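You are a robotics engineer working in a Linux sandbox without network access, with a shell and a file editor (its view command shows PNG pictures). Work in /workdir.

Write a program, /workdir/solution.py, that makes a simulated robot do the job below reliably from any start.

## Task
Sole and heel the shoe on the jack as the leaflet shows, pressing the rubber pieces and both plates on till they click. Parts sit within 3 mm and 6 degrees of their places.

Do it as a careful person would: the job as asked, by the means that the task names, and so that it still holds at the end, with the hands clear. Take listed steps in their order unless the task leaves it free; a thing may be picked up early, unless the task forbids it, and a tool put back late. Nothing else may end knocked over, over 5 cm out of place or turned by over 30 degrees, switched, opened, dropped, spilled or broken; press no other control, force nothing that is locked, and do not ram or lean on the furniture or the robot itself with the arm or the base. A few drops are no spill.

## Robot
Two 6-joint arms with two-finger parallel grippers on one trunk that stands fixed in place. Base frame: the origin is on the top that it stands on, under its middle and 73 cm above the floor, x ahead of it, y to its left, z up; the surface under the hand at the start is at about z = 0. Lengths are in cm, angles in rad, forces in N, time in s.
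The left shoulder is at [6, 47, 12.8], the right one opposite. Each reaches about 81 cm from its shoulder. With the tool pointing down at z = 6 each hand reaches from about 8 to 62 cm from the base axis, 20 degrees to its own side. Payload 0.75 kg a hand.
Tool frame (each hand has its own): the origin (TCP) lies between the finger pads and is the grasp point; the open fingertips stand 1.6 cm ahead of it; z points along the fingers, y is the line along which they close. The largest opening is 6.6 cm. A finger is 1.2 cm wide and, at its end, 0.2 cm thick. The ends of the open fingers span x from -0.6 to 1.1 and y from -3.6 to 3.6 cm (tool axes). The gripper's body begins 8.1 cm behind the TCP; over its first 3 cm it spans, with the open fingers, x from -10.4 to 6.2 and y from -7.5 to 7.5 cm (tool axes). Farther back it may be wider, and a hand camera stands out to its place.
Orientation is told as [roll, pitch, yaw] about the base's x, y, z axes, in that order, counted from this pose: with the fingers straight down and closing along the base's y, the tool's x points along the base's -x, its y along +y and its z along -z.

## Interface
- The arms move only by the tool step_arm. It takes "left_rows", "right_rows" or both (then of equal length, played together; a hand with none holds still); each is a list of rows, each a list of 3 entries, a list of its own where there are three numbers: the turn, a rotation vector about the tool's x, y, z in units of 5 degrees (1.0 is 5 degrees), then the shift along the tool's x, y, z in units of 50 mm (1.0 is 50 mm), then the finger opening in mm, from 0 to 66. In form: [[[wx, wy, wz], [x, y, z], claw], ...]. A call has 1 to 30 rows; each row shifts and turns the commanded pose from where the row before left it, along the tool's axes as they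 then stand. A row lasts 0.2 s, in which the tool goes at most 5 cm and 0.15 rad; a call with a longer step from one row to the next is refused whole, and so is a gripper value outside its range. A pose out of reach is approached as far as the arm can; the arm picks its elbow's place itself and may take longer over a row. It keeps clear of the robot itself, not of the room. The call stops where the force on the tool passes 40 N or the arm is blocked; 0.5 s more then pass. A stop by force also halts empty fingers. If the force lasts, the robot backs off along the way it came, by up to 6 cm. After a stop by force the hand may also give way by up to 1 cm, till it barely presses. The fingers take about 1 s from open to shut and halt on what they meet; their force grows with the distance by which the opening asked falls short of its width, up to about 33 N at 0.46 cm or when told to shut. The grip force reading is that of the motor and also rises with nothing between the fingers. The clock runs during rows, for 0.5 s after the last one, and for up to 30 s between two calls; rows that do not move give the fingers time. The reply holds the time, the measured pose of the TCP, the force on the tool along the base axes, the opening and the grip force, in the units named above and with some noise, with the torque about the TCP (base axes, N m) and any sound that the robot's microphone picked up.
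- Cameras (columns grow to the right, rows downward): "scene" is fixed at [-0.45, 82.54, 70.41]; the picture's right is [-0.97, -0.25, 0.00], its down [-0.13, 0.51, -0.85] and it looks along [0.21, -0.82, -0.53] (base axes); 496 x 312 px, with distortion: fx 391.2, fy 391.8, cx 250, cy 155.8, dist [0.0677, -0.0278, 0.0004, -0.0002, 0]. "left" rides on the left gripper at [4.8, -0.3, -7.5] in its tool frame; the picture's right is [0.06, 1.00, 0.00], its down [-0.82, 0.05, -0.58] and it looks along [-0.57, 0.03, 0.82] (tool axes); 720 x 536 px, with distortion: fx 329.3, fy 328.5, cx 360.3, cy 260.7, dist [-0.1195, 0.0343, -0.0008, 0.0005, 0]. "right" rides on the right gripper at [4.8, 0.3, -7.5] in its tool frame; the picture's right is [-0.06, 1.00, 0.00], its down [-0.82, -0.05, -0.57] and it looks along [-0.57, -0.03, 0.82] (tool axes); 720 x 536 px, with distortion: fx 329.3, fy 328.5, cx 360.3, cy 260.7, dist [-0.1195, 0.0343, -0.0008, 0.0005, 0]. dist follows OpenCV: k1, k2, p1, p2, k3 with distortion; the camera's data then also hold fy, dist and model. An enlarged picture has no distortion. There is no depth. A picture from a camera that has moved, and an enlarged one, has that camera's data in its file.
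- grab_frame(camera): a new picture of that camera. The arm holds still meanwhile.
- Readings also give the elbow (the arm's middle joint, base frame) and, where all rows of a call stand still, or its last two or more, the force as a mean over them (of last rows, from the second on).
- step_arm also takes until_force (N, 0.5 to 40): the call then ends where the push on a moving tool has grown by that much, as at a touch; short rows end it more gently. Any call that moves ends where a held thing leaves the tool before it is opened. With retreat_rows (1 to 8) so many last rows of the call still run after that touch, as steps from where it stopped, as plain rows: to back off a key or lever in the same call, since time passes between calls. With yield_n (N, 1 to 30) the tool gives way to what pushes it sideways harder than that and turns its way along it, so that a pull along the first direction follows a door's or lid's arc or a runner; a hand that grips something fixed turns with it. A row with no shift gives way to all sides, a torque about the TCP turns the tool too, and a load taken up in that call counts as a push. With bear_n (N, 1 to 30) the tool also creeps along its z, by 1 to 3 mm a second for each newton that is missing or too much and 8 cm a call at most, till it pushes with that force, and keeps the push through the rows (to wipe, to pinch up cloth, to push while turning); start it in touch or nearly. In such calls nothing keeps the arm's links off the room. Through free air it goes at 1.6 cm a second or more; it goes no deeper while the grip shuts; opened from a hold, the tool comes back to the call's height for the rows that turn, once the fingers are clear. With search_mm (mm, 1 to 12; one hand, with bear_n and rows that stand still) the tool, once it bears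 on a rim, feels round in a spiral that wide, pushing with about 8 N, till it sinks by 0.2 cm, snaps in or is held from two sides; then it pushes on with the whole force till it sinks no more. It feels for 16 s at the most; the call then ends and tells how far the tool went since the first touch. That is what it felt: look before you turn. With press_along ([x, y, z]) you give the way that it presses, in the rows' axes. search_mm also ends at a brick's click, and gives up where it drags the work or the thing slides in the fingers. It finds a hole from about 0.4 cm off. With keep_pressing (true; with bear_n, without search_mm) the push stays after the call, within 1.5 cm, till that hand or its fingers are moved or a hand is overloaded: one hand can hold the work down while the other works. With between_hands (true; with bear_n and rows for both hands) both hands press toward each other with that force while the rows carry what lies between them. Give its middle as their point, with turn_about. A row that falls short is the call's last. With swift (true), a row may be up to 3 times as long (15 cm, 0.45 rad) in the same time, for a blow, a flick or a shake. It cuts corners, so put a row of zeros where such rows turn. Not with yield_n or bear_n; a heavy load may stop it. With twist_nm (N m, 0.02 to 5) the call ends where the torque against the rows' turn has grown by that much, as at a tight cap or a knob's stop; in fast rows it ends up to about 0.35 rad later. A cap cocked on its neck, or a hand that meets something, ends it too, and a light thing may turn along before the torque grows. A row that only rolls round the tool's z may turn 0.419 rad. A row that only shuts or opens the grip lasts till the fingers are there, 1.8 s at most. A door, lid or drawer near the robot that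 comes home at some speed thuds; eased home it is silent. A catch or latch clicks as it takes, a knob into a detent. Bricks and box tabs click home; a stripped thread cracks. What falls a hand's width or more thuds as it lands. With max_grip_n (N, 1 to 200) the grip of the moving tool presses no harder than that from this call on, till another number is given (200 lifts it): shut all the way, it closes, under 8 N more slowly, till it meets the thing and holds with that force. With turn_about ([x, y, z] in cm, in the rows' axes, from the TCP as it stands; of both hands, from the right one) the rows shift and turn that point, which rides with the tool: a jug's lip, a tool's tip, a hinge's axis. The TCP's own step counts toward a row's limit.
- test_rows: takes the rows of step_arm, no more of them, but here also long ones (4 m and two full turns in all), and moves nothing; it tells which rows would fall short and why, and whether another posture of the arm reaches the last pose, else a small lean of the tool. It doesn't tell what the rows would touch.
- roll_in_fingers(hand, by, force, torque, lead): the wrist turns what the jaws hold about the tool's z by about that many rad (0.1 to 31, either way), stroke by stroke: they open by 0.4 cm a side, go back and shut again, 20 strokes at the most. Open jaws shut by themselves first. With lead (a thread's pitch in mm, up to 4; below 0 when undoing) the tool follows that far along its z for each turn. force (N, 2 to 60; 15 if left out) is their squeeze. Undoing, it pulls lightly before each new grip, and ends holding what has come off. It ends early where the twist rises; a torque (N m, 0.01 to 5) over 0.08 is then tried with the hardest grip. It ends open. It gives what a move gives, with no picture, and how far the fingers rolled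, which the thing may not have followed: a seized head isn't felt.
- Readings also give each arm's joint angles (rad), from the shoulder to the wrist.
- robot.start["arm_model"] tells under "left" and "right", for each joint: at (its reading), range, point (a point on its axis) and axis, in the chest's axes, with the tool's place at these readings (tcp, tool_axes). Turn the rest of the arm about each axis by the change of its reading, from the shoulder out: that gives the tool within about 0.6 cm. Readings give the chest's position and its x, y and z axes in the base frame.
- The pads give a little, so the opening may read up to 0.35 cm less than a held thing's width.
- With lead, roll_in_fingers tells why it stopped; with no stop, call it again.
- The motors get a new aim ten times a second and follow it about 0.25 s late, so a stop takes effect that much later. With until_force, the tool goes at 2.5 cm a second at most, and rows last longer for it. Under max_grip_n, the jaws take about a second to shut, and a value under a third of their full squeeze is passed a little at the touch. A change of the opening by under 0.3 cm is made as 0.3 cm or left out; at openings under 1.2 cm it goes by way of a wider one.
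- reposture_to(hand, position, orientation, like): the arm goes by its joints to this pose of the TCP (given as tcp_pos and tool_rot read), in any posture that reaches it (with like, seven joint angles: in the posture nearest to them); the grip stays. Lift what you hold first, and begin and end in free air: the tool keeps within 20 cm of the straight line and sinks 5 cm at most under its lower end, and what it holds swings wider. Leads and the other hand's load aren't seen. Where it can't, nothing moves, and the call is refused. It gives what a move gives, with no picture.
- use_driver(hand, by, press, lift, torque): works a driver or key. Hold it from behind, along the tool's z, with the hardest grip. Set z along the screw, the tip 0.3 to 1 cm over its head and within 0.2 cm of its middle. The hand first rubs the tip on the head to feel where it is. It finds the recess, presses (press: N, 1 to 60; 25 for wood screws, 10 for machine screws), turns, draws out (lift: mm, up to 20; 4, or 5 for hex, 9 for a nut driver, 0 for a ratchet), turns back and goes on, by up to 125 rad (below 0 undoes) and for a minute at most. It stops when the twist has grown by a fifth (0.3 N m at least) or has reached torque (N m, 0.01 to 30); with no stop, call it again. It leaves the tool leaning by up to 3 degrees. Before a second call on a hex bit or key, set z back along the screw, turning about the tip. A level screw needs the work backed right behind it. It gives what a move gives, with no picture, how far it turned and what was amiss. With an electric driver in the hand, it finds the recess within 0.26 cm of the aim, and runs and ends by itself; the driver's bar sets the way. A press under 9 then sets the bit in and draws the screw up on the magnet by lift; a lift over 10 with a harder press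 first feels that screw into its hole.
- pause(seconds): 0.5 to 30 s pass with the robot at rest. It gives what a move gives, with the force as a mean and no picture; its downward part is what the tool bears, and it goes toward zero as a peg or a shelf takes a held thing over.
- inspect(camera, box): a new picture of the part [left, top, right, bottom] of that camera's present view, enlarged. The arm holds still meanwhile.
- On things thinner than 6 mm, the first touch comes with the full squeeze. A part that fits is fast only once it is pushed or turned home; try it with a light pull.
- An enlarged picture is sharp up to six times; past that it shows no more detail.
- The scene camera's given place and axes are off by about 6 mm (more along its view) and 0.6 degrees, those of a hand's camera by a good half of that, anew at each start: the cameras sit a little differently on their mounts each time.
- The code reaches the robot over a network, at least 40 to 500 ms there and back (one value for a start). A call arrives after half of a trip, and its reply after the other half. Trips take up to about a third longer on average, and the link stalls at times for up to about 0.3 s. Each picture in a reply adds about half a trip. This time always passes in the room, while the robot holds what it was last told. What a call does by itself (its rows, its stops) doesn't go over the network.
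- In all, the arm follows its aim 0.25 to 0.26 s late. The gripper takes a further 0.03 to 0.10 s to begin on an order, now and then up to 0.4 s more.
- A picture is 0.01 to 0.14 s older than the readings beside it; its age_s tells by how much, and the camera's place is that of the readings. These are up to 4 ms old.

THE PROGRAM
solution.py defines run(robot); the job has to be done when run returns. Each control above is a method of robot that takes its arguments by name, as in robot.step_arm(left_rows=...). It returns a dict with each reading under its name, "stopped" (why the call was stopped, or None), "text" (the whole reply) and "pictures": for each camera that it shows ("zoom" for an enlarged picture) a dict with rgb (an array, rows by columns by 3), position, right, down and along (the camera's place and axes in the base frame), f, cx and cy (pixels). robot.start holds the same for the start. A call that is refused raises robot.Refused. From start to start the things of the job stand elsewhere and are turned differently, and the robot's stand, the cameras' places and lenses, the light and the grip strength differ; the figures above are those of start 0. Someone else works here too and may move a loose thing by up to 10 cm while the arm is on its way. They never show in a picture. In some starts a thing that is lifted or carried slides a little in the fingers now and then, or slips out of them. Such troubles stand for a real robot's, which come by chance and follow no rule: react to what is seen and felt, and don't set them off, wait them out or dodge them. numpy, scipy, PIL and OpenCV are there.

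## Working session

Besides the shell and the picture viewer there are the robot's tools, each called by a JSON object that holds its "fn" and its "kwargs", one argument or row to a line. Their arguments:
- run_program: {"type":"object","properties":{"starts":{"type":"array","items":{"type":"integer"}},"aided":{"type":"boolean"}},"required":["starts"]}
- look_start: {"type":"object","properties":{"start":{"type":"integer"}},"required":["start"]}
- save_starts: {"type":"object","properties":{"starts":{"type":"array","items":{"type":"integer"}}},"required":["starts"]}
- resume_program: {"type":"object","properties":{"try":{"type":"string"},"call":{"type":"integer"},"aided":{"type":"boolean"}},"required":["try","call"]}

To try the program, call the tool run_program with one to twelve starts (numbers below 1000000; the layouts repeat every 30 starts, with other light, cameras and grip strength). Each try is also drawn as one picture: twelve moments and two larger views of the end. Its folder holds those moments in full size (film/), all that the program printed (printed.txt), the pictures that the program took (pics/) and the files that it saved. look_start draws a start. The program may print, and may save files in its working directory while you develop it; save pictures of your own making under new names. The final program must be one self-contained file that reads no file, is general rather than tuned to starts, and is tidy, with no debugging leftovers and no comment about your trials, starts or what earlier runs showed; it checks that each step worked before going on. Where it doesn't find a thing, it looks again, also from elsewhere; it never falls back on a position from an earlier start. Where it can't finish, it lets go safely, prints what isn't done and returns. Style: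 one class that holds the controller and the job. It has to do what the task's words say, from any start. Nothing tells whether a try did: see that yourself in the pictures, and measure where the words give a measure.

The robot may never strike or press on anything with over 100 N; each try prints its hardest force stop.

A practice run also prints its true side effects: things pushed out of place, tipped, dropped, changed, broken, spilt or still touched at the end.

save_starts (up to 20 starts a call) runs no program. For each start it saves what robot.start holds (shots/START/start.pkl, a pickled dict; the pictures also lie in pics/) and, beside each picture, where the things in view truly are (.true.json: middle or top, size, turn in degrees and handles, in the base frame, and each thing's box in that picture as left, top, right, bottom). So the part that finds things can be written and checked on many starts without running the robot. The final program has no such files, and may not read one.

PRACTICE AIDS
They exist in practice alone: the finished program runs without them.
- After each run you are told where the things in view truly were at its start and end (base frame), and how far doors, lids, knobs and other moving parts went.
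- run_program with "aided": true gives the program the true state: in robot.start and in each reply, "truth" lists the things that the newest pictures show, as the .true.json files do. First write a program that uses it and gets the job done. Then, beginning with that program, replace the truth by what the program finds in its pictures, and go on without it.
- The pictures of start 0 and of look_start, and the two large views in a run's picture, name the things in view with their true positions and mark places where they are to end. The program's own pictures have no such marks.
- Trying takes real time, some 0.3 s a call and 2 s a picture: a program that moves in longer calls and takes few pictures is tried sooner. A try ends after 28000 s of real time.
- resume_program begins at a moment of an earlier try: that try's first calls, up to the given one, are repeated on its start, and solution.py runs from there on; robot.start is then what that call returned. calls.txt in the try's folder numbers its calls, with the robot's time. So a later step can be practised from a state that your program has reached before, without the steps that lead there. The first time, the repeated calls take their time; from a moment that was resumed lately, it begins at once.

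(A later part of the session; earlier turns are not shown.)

```bash
cd /workdir && cat src/e_job2.py
```

```text
    def forget(self, thing):
        """A thing is not, or no longer, where it was thought to be; only a sure place tells where to seek it."""
        self.hints = [hint for hint in self.hints if hint.part.name != thing.part.name
                      or norm(hint.pose[:2, 3] - thing.pose[:2, 3]) > 2.5]
        if thing.sure:
            thing.last, thing.looked = thing.pose, []
        thing.pose, thing.view = None, None

    def look_at(self, target, distance, aslant=0.0):
        """Bring the camera of whichever hand gets there to look at a point; gives that arm, or None."""
        for arm in self.arms if target[1] > 0 else self.arms[::-1]:
            if self.go_look(arm, target, distance, None, aslant):
                return arm
        return None

    def seek_on_shoe(self, thing):
        """Look whether a thing that was lost over the shoe lies on it."""
        self.shoe = self.home
        part, seat = thing.part, self.shoe @ self.seat_of(thing.part)
        arm = self.look_at(seat[:3, 3], 14 + part.size, 0.25)
        if arm is not None:
            view = self.photo(arm, carry(seat, part.rim + 5 * unit(part.rim * [1, 1, 0])))
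            guesses = [(seat, 1.5), (shift(z=1.0) @ seat, 5.0), (shift(*thing.last[:2, 3] - seat[:2, 3], 2.2) @ seat, 5.0)]
            best = max((recognise(view, part, guess, half) for guess, half in guesses), key=lambda result: result.merit)
            self.say("on shoe", view.n, "merit %.2f colour %.2f" % (best.merit, best.colour), (inv(seat) @ best.pose)[:3, 3])
            # The bare shoe has the outsole's shape and colour, but it shows the shank.
            shank = judge(view, SHANK, self.shoe @ SHANK.seat, [0.01] * 3 + [0.2] * 3, 0.3)
            bare = part is OUTSOLE and shank.colour > 0.3 and under(part, best.pose, [shank.pose[:3, 3]])[0]
            if best.merit > 0.55 and best.colour > 0.3 and best.pose[2, 3] > seat[2, 3] - 2 and not bare:
                absorb(thing, view, best)

    def seek(self, thing):
        """Look for a thing until there is a hint of it: about where it last was, all over, and under the outsole."""
        if thing.pose is not None:
            return
        spots = [tuple(inv(frame)[:2, 3]) for frame, _ in self.furniture["boards"]] + SPOTS[6:] + SPOTS[:6]
        if thing.last is not None:
            x, y, z = thing.last[:3, 3]
            if z > SEAT_HEIGHT - 2 and gaps(self.furniture["shoe"], np.array([[x, y, SEAT_HEIGHT]]))[0] < 4:
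                self.seek_on_shoe(thing)
                x, y, _ = carry(self.shoe, carry(inv(self.shoe), (x, y, 0)) * [1, 0, 0])
                near = [carry(shift(x, y) @ turn(z=turn_of(self.shoe)[2]), (0, side, 0))[:2] for side in (12, -11)]
            else:
                near = [(x, y)]
            spots = near + sorted(spots, key=lambda spot: norm(np.subtract(spot, (x, y))))
        for spot in spots:
            if thing.pose is None and all(norm(np.subtract(spot, other)) > 3 for other in thing.looked):
                thing.looked.append(spot)
                self.survey([np.add(spot, [(0, 0), (3, -4), (-2, 4)][self.searches])], 0.55 - 0.1 * self.searches)
        if thing.pose is None:
            self.searches, thing.looked = self.searches + 1, []
            outsole = self.things[LEAFLET_ORDER.index(OUTSOLE)]
            if self.searches == 1 and outsole.pose is not None and not outsole.done:
                self.move(outsole, True)
            raise Halt(f"the {thing.part.name} was not found")

    def examine(self, arm, thing, half):
        """Measure a loose thing from where the hand is; false if it is not seen there."""
        part = thing.part
        around = carry(thing.pose, part.rim + half * unit(part.rim * [1, 1, 0]))
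        view = self.photo(arm, around) if thing.pose[2, 3] > SEAT_HEIGHT - 3 else self.table_view(arm, around)
        result = recognise(view, part, thing.pose, half)
        self.say("examine", view.n, part.name, "merit %.2f sup %.2f seen %.2f" % (result.merit, result.support, result.seen), result.pose[:3, 3], "slant %.1f" % np.degrees(slant(result.pose)))
        if result.merit > 0.45:
            absorb(thing, view, result)
            thing.support = result.support
        return result.merit > 0.45

    # ------------------------------------------------------------------------ planning how to hold a thing

    def seat_of(self, part):
        """A part's place in the shoe frame; one with pegs follows the layer that has the holes for them."""
        if not part.pegs:
            return part.seat
        base, _ = footing(self.layers, part)
        return base.pose @ inv(base.part.seat) @ part.seat

    def above_ground(self, points):
        return gaps([TABLE] + self.furniture["boards"], points).min()

    def efforts(self, holds, pose, among, costs=0.0, blocks=None, inertia=0.0, every=False):
        """What each hold of a part at this pose costs each arm on top of some costs; infinite where it cannot be had.

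        Only the holds marked in among are looked at. Given blocks, the room for the hand counts too:
        for every hold, or just until the cheapest is known; the more often no hold was found, the less room will do.
        inertia is the cost of moving the joints there.
        """
        tools = pose @ holds.tool
        flattest = -0.3 if abs(pose[2, 2]) < 0.5 else -0.55
        costs = np.where(among & (tools[:, 2, 2] < flattest), costs, np.full((2, 1), np.inf))
        for arm, row in zip(self.arms, costs):
            left = np.isfinite(row)
            if left.any():
                q, above = (self.joints_for(arm, shift(z=height) @ tools[left]) for height in (0, 3))
                possible = in_range(q, 0.08) & in_range(above, 0.06)
                row[left] += np.where(possible, strain(above) + inertia * norm(above - arm.q, axis=1), np.inf)
        least, need = np.inf, np.interp(self.stumped, (1, 5), (0.85, 0.25))
        for side, k in sorted(np.argwhere(np.isfinite(costs)), key=lambda at: costs[tuple(at)]) if blocks else ():
            if costs[side, k] > least and not every:
                break
            arm, opening = self.arms[side], min(holds.width[k] + 1.0, OPEN)
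            sunk = max(-self.above_ground(fingertips(tools[k], opening)), 0)
            way = [pose @ holds.gate[k] @ shift(z=-4), shift(z=0.45 + sunk) @ tools[k]]
            way += [shift(z=0.45 + sunk) @ pose @ holds.gate[k]] * bool((holds.gate[k] != holds.tool[k]).any())
            room = min(self.clearance(arm, self.joints_for(arm, tool), blocks, opening, slack=0.8) for tool in way)
            roomy = self.clearance(arm, self.joints_for(arm, way[0]), self.furniture["shoe"], opening, slack=9.0)
            costs[side, k] += 2 * max(1.2 - room, 0) + 0.5 * max(2.5 - roomy, 0) + sunk if room > need else np.inf
            least = min(least, costs[side, k])
        return costs

    def waysides(self, thing, blocks):
        """Places to put a thing down: its pose when let go, its pose at rest, and whether it is dragged there.

        A thing that lies on its side or face is let go at such a slant that it falls the right way up.
        """
        part = thing.part
        body = np.vstack([part.rim[::4], part.inner])
        hindrance = min(gaps(blocks, carry(shift(z=0.6) @ thing.pose, body)).min(), 0.0)
        for distance, way in itertools.product((2.5, 5), np.arange(8) * np.pi / 4):
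            pose = shift(distance * np.cos(way), distance * np.sin(way)) @ thing.pose
            if part is OUTSOLE and gaps(blocks, carry(shift(z=0.6) @ pose, body)).min() >= hindrance:
                yield pose, pose, True

        def rested(lie, drop=0.0):
            lie = lie @ part.lies[0]
            return shift(z=drop - carry(lie, np.vstack([part.rim, part.rim + [0, 0, part.thick], part.feet]))[:, 2].min()) @ lie

        flat, lean = rested(part.topples), lean_of(part, thing.pose)
        ways = [(rested(np.eye(4)), flat)]
        if lean > 1.1:
            axis = np.array([1.0, 0, 0]) if part is SHANK else turn(z=part.grips[0][2])[:3, 1]
            slants = [(0.85, 0.0)] + [(1.2, 1.5), (1.33, 0.0)] * (part is not SHANK)
            ways = [(rested(turn(*sign * angle * axis), drop), flat) for angle, drop in slants for sign in (1, -1)]
            ways += [(rested(turn(x=np.pi)),) * 2] * bool(lean > 2.3)
        others = [entry for entry in blocks if entry is not TABLE]
        for x, y, yaw in itertools.product(range(13, 48, 4), range(-40, 41, 4), np.arange(12) * np.pi / 6):
            place = shift(x, y) @ turn(z=yaw)
            points = carry(place @ flat, body)
            if points[:, 0].min() > 7 and gaps(others, points).min() > 1.2 + 2 * (lean > 1.1):
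                for (release, rest), twin in itertools.product(ways, part.twins[:2]):
                    yield place @ release @ twin, place @ rest, False

    def plan(self, thing, aside=False):
        """The best arm and hold to bring a thing to its seat, or else to a place on the way; None if there is none.

        With aside, the thing is only to be got out of the way.
        """
        part, holds = thing.part, thing.holds
        others = self.standing(thing)
        blocks = [TABLE] + others
        start = self.efforts(holds, thing.pose, holds.up @ thing.pose[2, :3] > 0.55,
                             holds.cost + thing.pick_setbacks, blocks, 0.04, True)
        if np.isinf(start).all():
            return None
        seats = [self.seat_of(part) @ twin for twin in part.twins]
        ends = np.array([self.efforts(holds, self.home @ seat, holds.firm & (holds.up @ seat[2, :3] > 0.9),
                                      thing.seat_setbacks, blocks, every=True) for seat in seats])

        # Of the ways round that look the same, the one that turns it least is preferred.
        turns = np.array([norm(turn_of(inv(thing.pose) @ self.home @ seat)) for seat in seats])
        ends += 0.5 * (turns - turns.min())[:, None, None] * (part is CORK)

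        def choice(costs, **more):
            side, k = np.unravel_index(costs.argmin(), costs.shape)
            return Record(arm=self.arms[side], tool=holds.tool[k], gate=holds.gate[k], width=holds.width[k],
                          up=holds.up[k], cost=costs.min(), **more)

        best = min((choice(start + end, seat=seat) for seat, end in zip(seats, ends)), key=lambda plan: plan.cost)
        best.cost = np.inf if aside else best.cost
        # From its face a thing is turned over with a hold that is tilted far.
        overturning = (holds.up[:, 2] < -0.9) & (holds.tool[:, 2, 2] < 0.76)
        onward = holds.cost + np.minimum(ends.min(axis=0), np.where(overturning, 2 * DETOUR, np.inf))

        def by_way_of(release, rest, dragged, blocks=None):
            first = self.efforts(holds, release, holds.firm | dragged, start, blocks)
            second = self.efforts(holds, rest, holds.up @ rest[2, :3] > 0.55, onward, blocks).min()
            cramped = 0.1 * max(9 - gaps(others, rest[None, :3, 3] + [0, 0, 12])[0], 0)
            return choice(0.5 * first + second + DETOUR + cramped + 0.005 * norm(rest[:3, 3] - thing.pose[:3, 3]),
                          seat=None, goal=release, rest=rest, dragged=dragged)

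        if best.cost > DETOUR + 0.3:
            ways = [way for way in self.waysides(thing, blocks) if not aside or norm(way[1][:3, 3] - thing.pose[:3, 3]) > 12]
            for least, k in sorted((by_way_of(*way).cost, k) for k, way in enumerate(ways))[:150]:
                if least > best.cost - 0.1:
                    break
                best = min(best, by_way_of(*ways[k], blocks), key=lambda plan: plan.cost)
        return best if np.isfinite(best.cost) else None

    # ------------------------------------------------------------------------ taking a thing

    @contextlib.contextmanager
    def trying(self, thing, plan, setbacks):
        """An arm and a hold that come to nothing are less likely to be chosen the next time."""
        try:
            yield
        except Halt:
            alike = np.exp(-np.square(thing.holds.tool - plan.tool).sum(axis=(1, 2)))
            setbacks[int(plan.arm is self.right)] += 0.2 + 0.3 * alike
            raise

    def look_over(self, thing):
        """Measure a thing from above, with whichever hand gets there; false if it is not seen."""
        arm = self.look_at(thing.pose[:3, 3], 14 + thing.part.size, 0.3)
        return arm is not None and self.examine(arm, thing, 2.5)

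    def look_astride(self, thing, plan):
        """Measure a thing from both sides of a hold, with the hand that is to take it; false if it is not seen."""
        arm, holds, seen = plan.arm, [thing.pose @ plan.tool, thing.pose @ plan.gate], False
        self.park(self.other(arm))
        arm.opening = OPEN
        blocks = self.blocks(arm)
        for side in (1, -1):
            for aside, back, hold in itertools.product((2.2, 0), (5, 8, 4), holds):
                q = self.joints_for(arm, hold @ shift(0, side * aside, -back))
                if in_range(q) and self.clearance(arm, q, blocks, OPEN) > 1.0:
                    self.travel(arm, q)
                    seen |= self.examine(arm, thing, 1.0 if seen else 2.5)
                    break
        return seen

    def approach(self, thing, aside):
        """Come near a thing and measure it; gives the plan to take it, or None."""
        plan = self.plan(thing, aside)
        if plan is None:
            if self.look_over(thing):
                plan = self.plan(thing, aside)
            elif aside or all(other.part is not OUTSOLE for other in self.neighbours(thing)):
                self.miss(thing)
        for _ in range(3):
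            if plan is None:
                break
            arm, before = plan.arm, thing.pose @ plan.tool
            self.say("plan", thing.part.name, arm.name, "cost %.2f" % plan.cost, "tilt %.0f" % np.degrees(np.arccos(-(plan.up @ plan.tool[:3, 2]))), plan.tool[:3, 3], "w %.2f" % plan.width, "" if plan.seat is not None else ("via", plan.goal[:3, 3], plan.dragged))
            with self.trying(thing, plan, thing.pick_setbacks):
                seen = self.look_astride(thing, plan)
            if not seen and not self.look_over(thing):
                self.miss(thing)
            plan = self.plan(thing, aside)
            if plan is not None and plan.arm is arm and norm(turn_of(inv(before) @ thing.pose @ plan.tool)) < 0.6:
                break
        return plan

    def miss(self, thing):
        self.forget(thing)
        raise Halt(f"the {thing.part.name} is not where it was")

    def neighbours(self, thing):
        """The loose things that lie on or against this one, the nearest first."""
        rim = carry(thing.pose, thing.part.rim[::3])
        shares = [(under(other.part, other.pose, rim, 1.0).mean(), other) for other in self.things
                  if other is not thing and other.pose is not None and not other.done]
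        return [other for share, other in sorted(shares, key=lambda entry: -entry[0]) if share > 0.1]

    def look_again(self, arm, thing):
< truncated lines 255-538 >
...t,
                        [0.02, 0.02, 0.004 if part is OUTSOLE else 0.02, 0.05, 0.05, 0.15], 6)
            if self.lower(arm, self.over(arm, trial, part.entry - 0.7)) < 0.95:
                break
        view = self.photo_of_seat(arm, seat)
        left = carry(inv(self.shoe) @ view.tool @ arm.held.pose @ inv(seat), places) - places
        self.say("thread", np.array(aside), "entry %.2f oh %.2f" % (part.entry, self.overhang(arm)), left.ravel(), arm.force)
        return left, view

    def gauge(self, view, heights):
        """Put the hold and the shoe right by the heights at which the held part is stopped beside its place."""
        held = view.arm.held
        pose = view.tool @ held.pose
        half = as_felt(view, pose, np.clip(held.part.entry - heights.mean(), -0.5, 0.5) / 2) @ inv(pose)
        held.pose, self.shoe = inv(view.tool) @ half @ pose, inv(half) @ self.shoe
        held.gauge = heights - heights.mean() + held.part.entry

    def thread(self, arm, seat):
        """Set the held part onto its pins, or its pegs into their holes, trying the likeliest place after each miss.

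        A part that goes in only a little way is first stood beside them, to gauge the height at which it is stopped.
        """
        held, part = arm.held, arm.held.part
        odds, drift = (1 + np.square(ASIDES / 0.15).sum(axis=1)) ** -2, np.zeros(2)
        for attempt in range(12):
            if attempt == 6 and self.overhang(arm) > part.entry - 0.2:
                break
            if attempt % 6 == 0:
                held.gauge = None
                self.look_out(arm, seat)
            gauging = bool(part.press) and held.gauge is None
            aim = ASIDES[gaussian_filter(odds.reshape(21, 21), 1.5).argmax()] + [0.5 * gauging, 0]
            left, view = self.touch_down(arm, seat, aim - drift)
            place, heights = left[:, :2].mean(axis=0), left[:, 2]
            gain = (part.entry - 0.09 if held.gauge is None else held.gauge) - heights
            if part.press and self.clicked or not gauging and gain.mean() > 0.11 and gain.min() > 0.05:
                if not part.press:
                    self.slide_down(arm, shift(*place / 2) @ seat)
                return self.relax(arm)
            drift += 0.5 * np.clip(place - aim, -0.2, 0.2)
            if gauging:
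                self.gauge(view, heights)
            elif part.press and gain.mean() < -0.18:
                held.gauge = None
            else:
                odds *= 1 - 0.9 * np.exp(-(norm(ASIDES - place, axis=1) / 0.11) ** 4)
            self.glide(arm, shift(z=1.0) @ self.tool(arm), learn=False)
        held.thing.deeper = max(held.thing.deeper - max(self.overhang(arm) - part.entry + 0.3, 0), -0.12)
        raise Halt(f"the {part.name} did not go onto its pins")

    def slide_down(self, arm, seat):
        """Lower a part along its pins as far as the fingertips leave room.

        The outsole meets two more pins on the way, and is waggled so that its toe drops onto them.
        """
        whole = arm.held.part is OUTSOLE
        if whole:
            self.glide(arm, self.over(arm, seat, 1.5), learn=False)
            self.photo_of_seat(arm, seat)
            self.settle(arm, self.over(arm, seat, 1.35), carry(self.shoe, OUTSOLE.places.mean(axis=0)),
                        [0.02, 0.01, 0.003, 0.1, 0.1, 0.2], 4)
        tool = self.over(arm, seat, max(self.overhang(arm), 0.1))
        self.lower(arm, tool)
        if whole:
            heel, now = carry(self.shoe, OUTSOLE.places.mean(axis=0)), self.tool(arm)
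            angles = 0.03 * np.sin(np.linspace(0, 2 * np.pi, 17))
            path = np.array([self.joints_for(arm, twisted(tool, np.r_[0, 0, angle, 0, 0, 0], heel)) for angle in angles])
            self.follow(arm, path + arm.q - self.joints_for(arm, now), rest=1, learn=False)
            self.say("   waggled", twist_between(tool, now, heel), twist_between(tool, self.tool(arm), heel))

    # ------------------------------------------------------------------------ making it sit

    def astray(self, thing):
        """How far a thing is from its seat."""
        return departure(thing.part, thing.pose, self.shoe @ self.seat_of(thing.part))

    def inspect_seat(self, arm, thing):
        """Measure how a part lies at its seat, against the shoe in the same picture."""
        part, seat = thing.part, self.shoe @ self.seat_of(thing.part)
        view = self.photo(arm, carry(seat, part.rim + 2.5 * unit(part.rim * [1, 1, 0])))
        spread = [0.02] * 3 + [0.25, 0.25, 0.1]
        shape = Record(**{**vars(part), "thick": 0.0}) if part.sunk else part
        top = shift(z=part.thick - shape.thick)
        results = [judge(view, shape, guess @ top, spread, 0.3) for guess in (seat, thing.pose)]
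        result = polish(view, shape, max(results, key=lambda result: result.merit), spread)
        self.say("seat", view.n, part.name, "sup %.2f merit %.2f colour %.2f" % (result.support, result.merit, result.colour))
        if result.support < 0.55 or result.colour < (0.3 if part.sunk else 0.15):
            self.forget(thing)
            raise Halt(f"the {part.name} is not in its seat")
        pose = result.pose @ inv(top)
        thing.pose, thing.view = as_felt(view, pose, max(seat[2, 3] - pose[2, 3], 0)), None
        hide_part(view, part, thing.pose)
        self.check_shoe(view, part, 0.15)
        self.say("   lies", twist_between(self.shoe @ self.seat_of(part), thing.pose, seat[:3, 3]), "astray %.2f" % self.astray(thing))

    def poise(self, thing, touches):
        """Bring the best placed hand over a part in its seat, and look at the part from there.

        touches are sets of holds that correspond one by one. Gives the arm and, for each set,
        the tool's pose in the shoe frame.
        """
        seat = self.seat_of(thing.part)
        blocks = [TABLE] + self.standing(thing)
        costs = sum(self.efforts(holds, self.home @ seat, holds.up[:, 2] > 0.8, holds.cost, blocks, 0.15, True)
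                    for holds in touches)
        side, k = np.unravel_index(costs.argmin(), costs.shape)
        if np.isinf(costs.min()):
            self.stumped += 2
            raise Halt(f"the {thing.part.name} cannot be reached in its seat")
        arm, tools = self.arms[side], [seat @ holds.tool[k] for holds in touches]
        self.say("poise", arm.name, "cost %.2f" % costs.min(), tools[0][:3, 2])
        self.park(self.other(arm))
        arm.opening = OPEN
        self.travel(arm, self.joints_for(arm, self.shoe @ shift(z=3.0) @ tools[0]))
        self.inspect_seat(arm, thing)
        return arm, tools

    def comb(self, thing):
        """Shut the fingers gently just over a seated part's face, which pushes home an edge that stands proud.

        Where they catch the part by both sides, they ease it toward its middle. True once they pass freely.
        """
        part = thing.part
        touches = [holds_of(part, [line], part.thick + 0.14, np.arange(-0.48, 0.5, 0.12)) for line in part.combs]
        arm, tools = self.poise(thing, touches)
        opening, free = min(touches[0].width[0] + 1.6, OPEN), 0
        for tool in itertools.islice(itertools.cycle(tools), 8):
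            arm.opening = opening
            self.glide(arm, self.shoe @ shift(z=0.9) @ tool, 1.5, rest=1)
            self.glide(arm, self.shoe @ shift(z=0.1) @ tool, rest=1)
            self.settle(arm, self.shoe @ tool, carry(self.shoe, tool[:3, 3]), [0.012, 0.04, 0.03, 0.1, 0.1, 0.05], 5)
            self.grip(arm, 0.0, max_grip_n=5)
            free = free + 1 if arm.gap < 0.5 else 0
            self.say("comb", arm.gap, twist_between(self.shoe @ tool, self.tool(arm), carry(self.shoe, tool[:3, 3])))
            if not free:
                inward = 0.25 * np.sign(part.seat[0, 3] - tool[0, 3])
                self.glide(arm, self.shoe @ shift(inward, 0, part.slope(tool[0, 3] - part.seat[0, 3]) * inward) @ tool,
                           sway=SWAY, rest=1, learn=False)
            self.grip(arm, opening if not free else arm.gap + 1.0, max_grip_n=200)
            self.glide(arm, shift(z=0.9) @ self.tool(arm), 1.5)
            if free == len(tools):
                break
        arm.opening = OPEN
        self.glide(arm, shift(z=2.2) @ self.tool(arm), 2.0)
        self.inspect_seat(arm, thing)
        return free == len(tools) and norm((thing.pose - self.shoe @ part.seat)[:2, 3]) < 0.6

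    def press(self, thing):
        """Press a part with the shut fingertips, harder step by step and at one spot after another; true if it clicks."""
        part = thing.part
        touches = [touches_at((*spot - part.seat[:2, 3], part.thick), np.arange(-0.24, 0.25, 0.12)) for spot in part.press]
        arm, tools = self.poise(thing, touches)
        self.grip(arm, 0.0)
        for tool, deepest in zip(self.shoe @ tools, (3.0, 4.2, 4.2)):
            self.glide(arm, shift(z=0.9) @ tool, rest=1)
            self.settle(arm, shift(z=0.8) @ tool, tool[:3, 3], [0.03] * 3 + [0.12, 0.12, 0.3])
            for depth in np.arange(0.2, deepest + 0.1, 0.4):
                moved = self.glide(arm, shift(z=-depth) @ tool, 0.4, learn=False)
                self.say("press", depth, twist_between(tool, self.tool(arm), tool[:3, 3]), arm.force)
                if self.clicked or not moved or norm(self.tool(arm)[:2, 3] - tool[:2, 3]) > 0.8:
                    break
            self.glide(arm, shift(z=1.5) @ tool, 1.5, learn=False)
            if self.clicked:
                break
        arm.opening = OPEN
        self.glide(arm, shift(z=2.0) @ self.tool(arm), 2.0)
        if not self.clicked:
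            self.inspect_seat(arm, thing)
        return self.clicked

    def make_fast(self, arm, thing):
        """Finish a part that lies at its seat; true if it then sits as it should."""
        part = thing.part
        if part.press:
            return self.clicked or self.press(thing)
        if part.sunk:
            return self.comb(thing)
        if arm is not None:
            self.inspect_seat(arm, thing)
        return self.astray(thing) < 0.45

    # ------------------------------------------------------------------------ the job

    def move(self, thing, aside=False):
        """Bring a thing one stage on: to its seat, to where it can be better taken, or out of the way.

        Where another thing lies on it, that one is moved instead. Gives the arm that did it.
        """
        plan = self.approach(thing, aside)
        if not aside and (plan is None or thing.support < 0.72) and thing.pose[2, 3] < SEAT_HEIGHT - 3:
            for other in self.neighbours(thing):
                return self.move(other, True)
        if plan is None:
            self.stumped += 1
            return self.nudge(thing)
        with self.trying(thing, plan, thing.pick_setbacks):
            self.pick(thing, plan)
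        if plan.seat is None:
            self.put_down(plan.arm, plan.goal @ plan.tool, plan.dragged)
            thing.pick_setbacks[:] = 0.0
        else:
            with self.trying(thing, plan, thing.seat_setbacks):
                (self.drop_in if thing.part.sunk else self.thread)(plan.arm, plan.seat)
        self.let_go(plan.arm)
        if plan.seat is None and lean_of(thing.part, plan.goal) > 0.6:
            thing.pose = plan.rest
        return plan.arm

    def recover(self):
        """After a halt: put back what is still held, open the hands and lift them clear."""
        for arm in self.arms:
            try:
                if arm.held is not None:
                    self.glide(arm, shift(z=3) @ self.tool(arm))
                    back = arm.held.origin @ inv(arm.held.pose)
                    self.put_down(arm, back if in_range(self.joints_for(arm, back)) else arm.held.taken)
                    self.let_go(arm)
            except MISHAPS:
                self.say("recover failed")
                if arm.held is not None:
                    self.lose(arm)
            with contextlib.suppress(*MISHAPS):
                if self.clearance(arm, arm.q, self.blocks(arm)) < 2.5:
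                    self.grip(arm, arm.gap + 1.0 if arm.opening == 0 else arm.opening, max_grip_n=200)
                    self.glide(arm, shift(z=3) @ self.tool(arm))
                self.grip(arm, OPEN, max_grip_n=200)

    def fit_on(self, thing):
        """Bring a thing to its seat and make it sit, going again from wherever a mishap leaves it."""
        part, unseated = thing.part, False
        trouble = f"the {part.name} could not be brought to its seat"
        self.clicked, self.searches, self.stumped = False, 0, 0
        for _ in range(24):
            try:
                if part.press and self.clicked:
                    break
                self.seek(thing)
                arm = None
                if unseated or self.astray(thing) > 1.2:
                    # A sunk part may give no hold, and is then combed once more.
                    unseated &= not part.sunk
                    arm, unseated = self.move(thing), False
                if self.astray(thing) <= 1.2:
                    if self.make_fast(arm, thing):
                        break
                    unseated = True
                    raise Halt(f"the {part.name} does not sit")
            except MISHAPS as why:
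                self.say("HALT", why)
                trouble = str(why)
                print(f"Setback: {trouble}.")
                self.recover()
                if self.searches > 2:
                    raise
        else:
            raise Halt(trouble)
        seat = self.seat_of(part)
        thing.done, thing.pose = True, self.home @ seat
        if not part.sunk:
            self.layers.append(Record(part=part, pose=seat))

    def get_ready(self):
        """Find the shoe, calibrate the arms on it, and learn what stands and lies on the table."""
        for step in (self.find_shoe, self.learn_arms, self.find_leaflet, self.find_boards):
            for tries_left in (2, 1, 0):
                try:
                    step()
                    break
                except MISHAPS as why:
                    self.say("HALT", why)
                    if not tries_left:
                        raise
                    print(f"Setback: {why}.")
                    self.recover()

    def work(self):
        """Fit the parts in the leaflet's order, tell how it went, and take the hands away."""
        try:
            self.get_ready()
            for thing in self.things:
                self.fit_on(thing)
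        except MISHAPS as why:
            left = ", ".join(thing.part.name for thing in self.things if not thing.done)
            print(f"Stopped because {why}. Not fitted: {left}.")
        else:
            print("All parts are on the shoe, and the rubber pieces and plates have clicked.")
        self.recover()
        for arm in self.arms:
            try:
                self.park(arm)
            except MISHAPS as why:
                print(f"Not parked: {why}.")
```

```bash
cd /workdir && sed -n 255,540p src/e_job2.py
```

```text
        """Measure a thing once more from close over it."""
        before = thing.pose
        if not self.examine(arm, thing, 1.0) or departure(thing.part, thing.pose, before) > 1.5:
            raise Halt(f"the {thing.part.name} has moved")
        thing.pose = min((thing.pose @ twin for twin in thing.part.twins), key=lambda pose: norm(pose - before))

    def feel_face(self, thing, plan):
        """Touch a plate with the shut fingertips, since pictures tell the height of shiny things poorly."""
        arm, opening = plan.arm, plan.arm.opening
        face = thing.pose @ shift(*(thing.part.thick - thing.part.bite) * plan.up) @ plan.tool
        arm.opening = 0.0
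        self.settle(arm, shift(z=0.7) @ face, face[:3, 3], [0.03] * 3 + [0.1, 0.1, 0.2], 3)
        self.grip(arm, 0.0)
        height = thing.pose[2, 3] + self.feel(arm, face)
        self.glide(arm, shift(z=1.1) @ face)
        self.grip(arm, opening)
        self.look_again(arm, thing)
        self.say("felt", "%.3f" % (height - thing.pose[2, 3]))
        thing.pose = as_felt(thing.view, thing.pose, height - thing.pose[2, 3])

    def straddle(self, thing, plan):
        """Bring the open fingers down on both sides of a thing: well past its edge, or else onto the ground."""
        arm, part = plan.arm, thing.part
        ground = self.above_ground(fingertips(thing.pose @ plan.tool, arm.opening))
        grounded = ground < part.bite + 0.35
        if part.shiny and part.press and plan.seat is not None and not grounded:
            self.feel_face(thing, plan)
        # On the ground the upper finger must not pass over the edge of a thing that leans.
        level = turn(x=grounded * np.clip((thing.pose @ plan.tool)[2, 1], -0.1, 0.1))
        tool, gate = thing.pose @ plan.tool @ level, thing.pose @ plan.gate @ level
        pivot, up = gate[:3, 3], thing.pose[:3, :3] @ plan.up
        self.settle(arm, shift(*(part.thick + 0.4) * up) @ gate, pivot, [0.015] * 3 + [0.08, 0.08, 0.3])
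        if part.gates:
            if self.lower(arm, gate, True) > part.thick - part.bite:
                raise Halt(f"the fingers came down on the {part.name}")
            self.glide(arm, tool, 0.6, rest=1, learn=False)
            self.settle(arm, tool, pivot, [0.04] * 3 + [0.25, 0.25, 0.15], 3)
        if grounded:
            deep = shift(z=-0.15 - 0.4 * self.give(arm) - max(ground, 0)) @ tool
        else:
            room = thing.pose[2, 3] - (self.shoe @ self.seat_of(part))[2, 3] if self.astray(thing) < 4 else np.inf
            deep = tool @ shift(z=min(thing.deeper if plan.seat is not None else 0.4, max(room - 0.15, 0)))
        if self.lower(arm, deep, not grounded) < -0.12:
            self.settle(arm, deep, pivot, [0.03] * 3 + [0.15, 0.15, 0.08], 2)
        self.say("at part", "ground %.2f" % ground, twist_between(self.tool(arm), tool, pivot), arm.force)
        if self.tool(arm)[2, 3] > deep[2, 3] + 0.12:
            self.relax(arm)
            if grounded and part.press:
                underside = carry(thing.pose, np.vstack([part.rim, part.feet]))[:, 2].min()
                higher = fingertips(self.tool(arm), arm.gap)[:, 2].min() - underside
                thing.pose = as_felt(thing.view, thing.pose, np.clip(higher, -0.35, 0.35))

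    def pick(self, thing, plan):
        arm, part = plan.arm, thing.part
        arm.opening = min(plan.width + 1.0, OPEN)
        self.travel(arm, self.joints_for(arm, thing.pose @ shift(*(part.thick + 1.0) * plan.up) @ plan.gate))
        self.look_again(arm, thing)
        self.straddle(thing, plan)
        tool, thing.view = self.tool(arm), None
        self.grip(arm, 0.0, max_grip_n=part.squeeze)
        self.say("gripped", arm.gap, plan.width, twist_between(self.tool(arm), tool, tool[:3, 3]), arm.force)
        if not max(plan.width * (1 - 0.25 * part.soft) - 0.6, 0.1) < arm.gap < plan.width + 0.35:
            raise Halt(f"the fingers missed the {part.name}")
        # The closing fingers centre the part and set its sides along their pads.
        pinch = inv(tool) @ thing.pose @ plan.tool
        pinch = shift(pinch[0, 3], 0, pinch[2, 3]) @ turn(y=turn_of(pinch)[1])
        arm.held = Record(thing=thing, part=part, pose=pinch @ inv(plan.tool), width=plan.width, gap=arm.gap,
                          origin=thing.pose, taken=self.tool(arm), gauge=None)
        self.forget(thing)
        lift = 1.0 if plan.seat is None and plan.dragged else 3.3
        rim = carry(thing.last, part.rim)
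        nearest = tower_gaps(arm.side, rim).argmin()
        away = unit((rim[nearest] - shoulder(arm.side)) * [1, 1, 0]) * np.clip(1.5 - tower_gaps(arm.side, rim)[nearest], 0, lift)
        self.glide(arm, shift(*lift * unit(thing.last[:3, :3] @ plan.up + [0, 0, 1]) + away) @ self.tool(arm))

    def nudges(self, thing):
        """Ways to turn a thing, or to draw it along the ground, under the fingertips so that it can be taken."""
        part, holds = thing.part, thing.holds
        others = self.standing(thing)
        blocks = [TABLE] + others
        pose = min((thing.pose @ flip for flip in half_turns(part.thick, 0)), key=slant)
        pegs = part.feet if thing.pose[2, 2] < 0 else ()
        touches = touches_at((0, 0, part.thick), np.arange(-0.8, 0.81, 0.2), part.rim, pegs)
        first = self.efforts(touches, pose, True, touches.cost, blocks, every=True)
        body = np.vstack([part.rim[::3] + [0, 0, part.thick], part.inner])
        hindrance = min(gaps(others, carry(pose, body)).min(), 0.2)
        slides = [(0, 0)]
        if self.above_ground(carry(pose, part.rim)) < 0.6:
            slides += [(far * np.cos(way), far * np.sin(way)) for far in (4, 8, 12) for way in np.arange(8) * np.pi / 4]
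        for (x, y), angle in itertools.product(slides, (0, -0.45, 0.45, -0.8, 0.8, -1.2, 1.2)):
            twist = np.r_[0, 0, angle, x, y, 0]
            moves = [twisted(np.eye(4), share * twist, pose[:3, 3]) for share in (1, 0.7, 0.35)]
            if not twist.any() or min(gaps(others, carry(move @ pose, body)).min() for move in moves) < hindrance:
                continue
            full, partly = (self.efforts(holds, move @ thing.pose, holds.up @ thing.pose[2, :3] > 0.55, holds.cost, blocks).min()
                            for move in moves[:2])
            tools = pose @ touches.tool
            turning = np.abs([self.joints_for(arm, moves[0] @ tools) - self.joints_for(arm, tools) for arm in self.arms])
            costs = np.where(turning.max(axis=2) < 2.0, first + full + 0.3 * min(partly, 6), np.inf)
            for move in moves[::2]:
                costs = costs + self.efforts(touches, move @ pose, np.isfinite(costs), touches.cost, blocks, every=True)
            side, k = np.unravel_index(costs.argmin(), costs.shape)
            if np.isfinite(costs.min()):
                yield Record(cost=costs.min() + 0.3 * abs(angle) + 0.05 * np.hypot(x, y), twist=twist, arm=self.arms[side],
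                             tool=inv(thing.pose) @ pose @ touches.tool[k], opening=touches.width[k] + 1.0)

    def nudge(self, thing):
        """Shift a thing that cannot be taken as it lies; gives the arm that did it."""
        stroke = min(self.nudges(thing), key=lambda way: way.cost, default=None)
        if stroke is None:
            self.forget(thing)
            raise Halt(f"there is no hold on the {thing.part.name}")
        arm = stroke.arm
        self.say("nudge", arm.name, stroke.twist, "cost %.2f opening %.1f" % (stroke.cost, stroke.opening), stroke.tool[:3, 2])
        self.park(self.other(arm))
        arm.opening = OPEN
        self.travel(arm, self.joints_for(arm, shift(z=2.0) @ thing.pose @ stroke.tool))
        self.look_again(arm, thing)
        tool, middle = thing.pose @ stroke.tool, thing.pose[:3, 3]
        self.grip(arm, stroke.opening)
        self.settle(arm, shift(z=0.7) @ tool, middle, [0.02] * 3 + [0.15, 0.15, 0.3], 4)
        pressed = shift(z=self.feel(arm, tool) - 1.2 * self.give(arm)) @ tool
        self.follow(arm, [self.joints_for(arm, twisted(pressed, share * stroke.twist, middle))
                          for share in np.linspace(0, 1, 12)], 0.5, rest=1, learn=False)
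        self.say("   nudged", twist_between(tool, self.tool(arm), middle), arm.force)
        thing.pose, thing.view = twisted(thing.pose, stroke.twist, middle), None
        self.glide(arm, shift(z=3) @ self.tool(arm), learn=False)
        return arm

    def put_down(self, arm, tool, dragged=False):
        """Set the held thing on the table, with the tool at this pose."""
        if dragged:
            self.glide(arm, shift(z=1.0) @ tool)
        else:
            self.travel(arm, self.joints_for(arm, shift(z=2.5) @ tool))
        self.lower(arm, shift(z=0.1) @ tool)

    def let_go(self, arm):
        """Open the fingers and lift them; from a part on the pins that leaves them little room they first slide off."""
        opening = arm.held.width + 0.55
        thing = self.lose(arm)
        thing.pose = thing.last
        self.grip(arm, opening, max_grip_n=200)
        if lean_of(thing.part, thing.pose) > 0.6:
            # The lower finger would lift a slanting thing back up.
            self.glide(arm, self.tool(arm) @ shift(z=-2.2), 1.5, learn=False)
        for far in (-3.0, 3.6) if thing.part.gates and self.astray(thing) < 1.5 else ():
            tool = shift(*far * self.home[:3, 0]) @ self.tool(arm)
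            q = self.joints_for(arm, tool)
            if in_range(q) and self.clearance(arm, q, self.blocks(arm), slack=2.0) > 0.5:
                self.glide(arm, tool, learn=False)
                break
        self.glide(arm, shift(z=1.5) @ self.tool(arm), 1.5)
        arm.opening = OPEN
        self.glide(arm, shift(z=2.5) @ self.tool(arm), 2.0)

    # ------------------------------------------------------------------------ setting it on the shoe

    def check_hold(self, view):
        """Measure how the held part sits in the fingers, where it may have slid or drooped."""
        arm, held = view.arm, view.arm.held
        own = Record(**{**vars(view), "pose": arm.mount})
        shape = squeezed(held.part, min((arm.gap + 0.09) / held.width, 1.0)) if held.part.soft else held.part
        depth, enough, margin = (0.04, 0.78, 0.07) if held.gauge is None else (0.004, 0.62, 0.15)
        best = judge(own, shape, held.pose, [0.008, 0.08, 0.03, 0.15, 0.03, depth], 0.15)
        if best.support < enough:
            spread, step = [0.02, 0.06, 0.05, 0.3, 0.05, 0.15], 0.6 / max(held.part.size, 3)
            moves = [turn(y=droop) for droop in np.arange(-0.75, 0.76, min(step, 0.1))]
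            moves += [shift(x, 0, z) @ turn(y=droop) for x, z, droop in itertools.product(
                np.arange(-1.2, 1.3, 0.3), (0, 0.3, 0.6), (-step, 0, step))]
            fits = [judge(own, shape, move @ held.pose, spread, 0.25) for move in moves]
            other = max(fits, key=lambda result: result.support * min(result.seen, 0.15))
            other = polish(own, shape, other, spread) if other.merit > 0 else other
            if other.support > best.support + margin + min(0.1 * departure(shape, other.pose, held.pose), 0.15):
                best, held.gauge = other, None
        self.say("hold", view.n, "sup %.2f seen %.2f" % (best.support, best.seen), twist_between(held.pose, best.pose, np.zeros(3)), held.gauge)
        if best.support < 0.45:
            raise Halt(f"the {held.part.name} cannot be made out in the fingers")
        held.pose = best.pose

    def check_shoe(self, view, part, leeway):
        """Measure the shoe by the layer that a part is to rest on; false if too little of that is seen.

        The layer has play on the pins, so where those are in sight they tell how it lies on them.
        """
        base, model = footing(self.layers, part)
        gauged = view.arm.held is not None and view.arm.held.gauge is not None
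        spread = [0.002, 0.002, 0.05 * leeway, leeway, leeway, 0.003 if gauged else leeway]
        starts = [np.zeros(3)] + [sign * way for sign in (1, -1) for way in np.diag([0.25, 0.25, 0.4]) if leeway > 0.2]
        result = max((fit(view, model, shift(*start) @ upright(self.shoe) @ base.pose, spread, 0.1 + 0.6 * leeway)
                      for start in starts), key=lambda result: result.support)
        self.say("shoe", view.n, "sup %.2f seen %.2f" % (result.support, result.seen), twist_between(self.shoe @ base.pose, result.pose, carry(self.shoe, part.seat[:3, 3])))
        if result.support < 0.55 or result.seen < 0.15:
            return False
        shoe = result.pose @ inv(base.pose)
        if base.part is not SHOE and not part.pegs:
            middle = part.places.mean(axis=0)
            guess = shift(*carry(shoe, middle) - carry(self.shoe, middle)) @ self.shoe
            pins = fit(view, pins_for(part), guess, [0.0005] * 3 + [0.05, 0.05, 0.005], 0.15)
            self.say("   pins", "sup %.2f seen %.2f" % (pins.support, pins.seen), twist_between(shoe, pins.pose, carry(shoe, middle)))
            lie = inv(pins.pose) @ result.pose
            if pins.support > 0.6 and pins.seen > 0.7 and departure(base.part, lie, base.part.seat) < 0.35:
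                shoe, base.pose = pins.pose, lie
        self.shoe = shoe
        return True

    def photo_of_seat(self, arm, seat):
        """A picture of the held part and its seat, by which the hold is measured."""
        part = arm.held.part
        place = carry(self.shoe @ seat, part.rim + 2.0 * unit(part.rim * [1, 1, 0]))
        view = self.photo(arm, np.vstack([place, carry(self.tool(arm) @ arm.held.pose, part.rim)]))
        self.check_hold(view)
        hide_part(view, part, view.tool @ arm.held.pose)
        return view

    def look_out(self, arm, seat):
        """Measure the held part and the shoe from where the one does not hide the other, then move over the seat."""
        self.shoe = self.home
        part, blocks, found = arm.held.part, self.blocks(arm), []
        base, model = footing(self.layers, part)
        shape = sketch(pins=pins_for(part).pins, pieces=[(model, base.pose)])
        points, _, weight = edges(shape, seat[:3, 3] + [0, 0, 12], 300.0)
        weight = weight * np.exp(-np.square(norm(points - seat[:3, 3], axis=1) / (2 + part.size)))
        for x, y, z in itertools.product((-6, -3, 0, 3, 6), (-7, -3.5, 0, 3.5, 7), (0, 3)):
            tool = self.shoe @ shift(x, y, part.entry + 1.7 + z) @ seat @ inv(arm.held.pose)
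            q = self.joints_for(arm, tool)
            if in_range(q, 0.03):
                seen = in_sight(self.imagine(arm, tool), carry(self.shoe, points)) @ weight / weight.sum()
                found.append((0.035 * norm([x, y, z]) - seen, q))
        postures = (q for _, q in sorted(found, key=lambda entry: entry[0])
                    if self.clearance(arm, q, blocks, held=arm.held) > 1.0)
        for q in itertools.islice(postures, 4):
            self.travel(arm, q)
            if self.check_shoe(self.photo_of_seat(arm, seat), part, 0.3):
                self.glide(arm, self.over(arm, seat, part.entry + 1.4), 2.5)
                return
        raise Halt("the shoe was not seen")

    def over(self, arm, seat, height):
        """The tool's pose that brings the held part so high over a seat."""
        tool = self.shoe @ shift(z=height) @ seat @ inv(arm.held.pose)
        if not in_range(self.joints_for(arm, tool), -0.03):
            raise Halt(f"the {arm.held.part.name} cannot be brought to its place as it is held")
        return tool

    def hover(self, arm, seat, height):
        """Bring the held part over a seat, and measure both again until the part has stopped sliding."""
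        for _ in range(3):
            self.glide(arm, self.over(arm, seat, height), rest=2)
            before = arm.held.pose
            self.check_shoe(self.photo_of_seat(arm, seat), arm.held.part, 0.04)
            if departure(arm.held.part, arm.held.pose, before) < 0.4:
                return

    def drop_in(self, arm, seat):
        """Hold a part just over its hollow, true to a fraction of a millimetre."""
        part = arm.held.part
        self.look_out(arm, seat)
        self.hover(arm, seat, part.thick + 0.5)
        tips = carry(seat @ inv(arm.held.pose), [(-0.5, 0, 0), (0.5, 0, 0)])
        height = 0.1 + max(part.thick, (rise(tips[:, 0]) - tips[:, 2]).max())
        self.settle(arm, self.over(arm, seat, height), carry(self.shoe, seat[:3, 3]),
                    [0.02, 0.02, 0.04 / part.size, 0.035, 0.035, 0.08])
        self.say("drop", height)

    def overhang(self, arm):
        """How far the fingertips reach under the held part."""
        tips = fingertips(inv(arm.held.pose), arm.gap)
        return (arm.held.part.height(tips[:, 0]) - tips[:, 2]).max()

    def touch_down(self, arm, seat, aside):
        """Lower the held part, a little aside of its seat, past where its pins or pegs engage or until they stop it.

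        Gives how far each of them then is from where it belongs, and the picture that told this.
        """
        part, trial = arm.held.part, shift(*aside) @ seat
        places = carry(seat @ inv(part.seat), part.places)
        pivot = carry(self.shoe, places.mean(axis=0) + [0, 0, part.entry])
        above = self.over(arm, trial, part.entry + 1.3)
        if norm((above - self.tool(arm))[:2, 3]) > 0.15:
            self.glide(arm, above, learn=False)
        self.hover(arm, trial, part.entry + 0.45)
        for _ in range(3):
            self.settle(arm, self.over(arm, trial, part.entry + 0.3), pivot,
                        [0.02, 0.02, 0.004 if part is OUTSOLE else 0.02, 0.05, 0.05, 0.15], 6)
            if self.lower(arm, self.over(arm, trial, part.entry - 0.7)) < 0.95:
```

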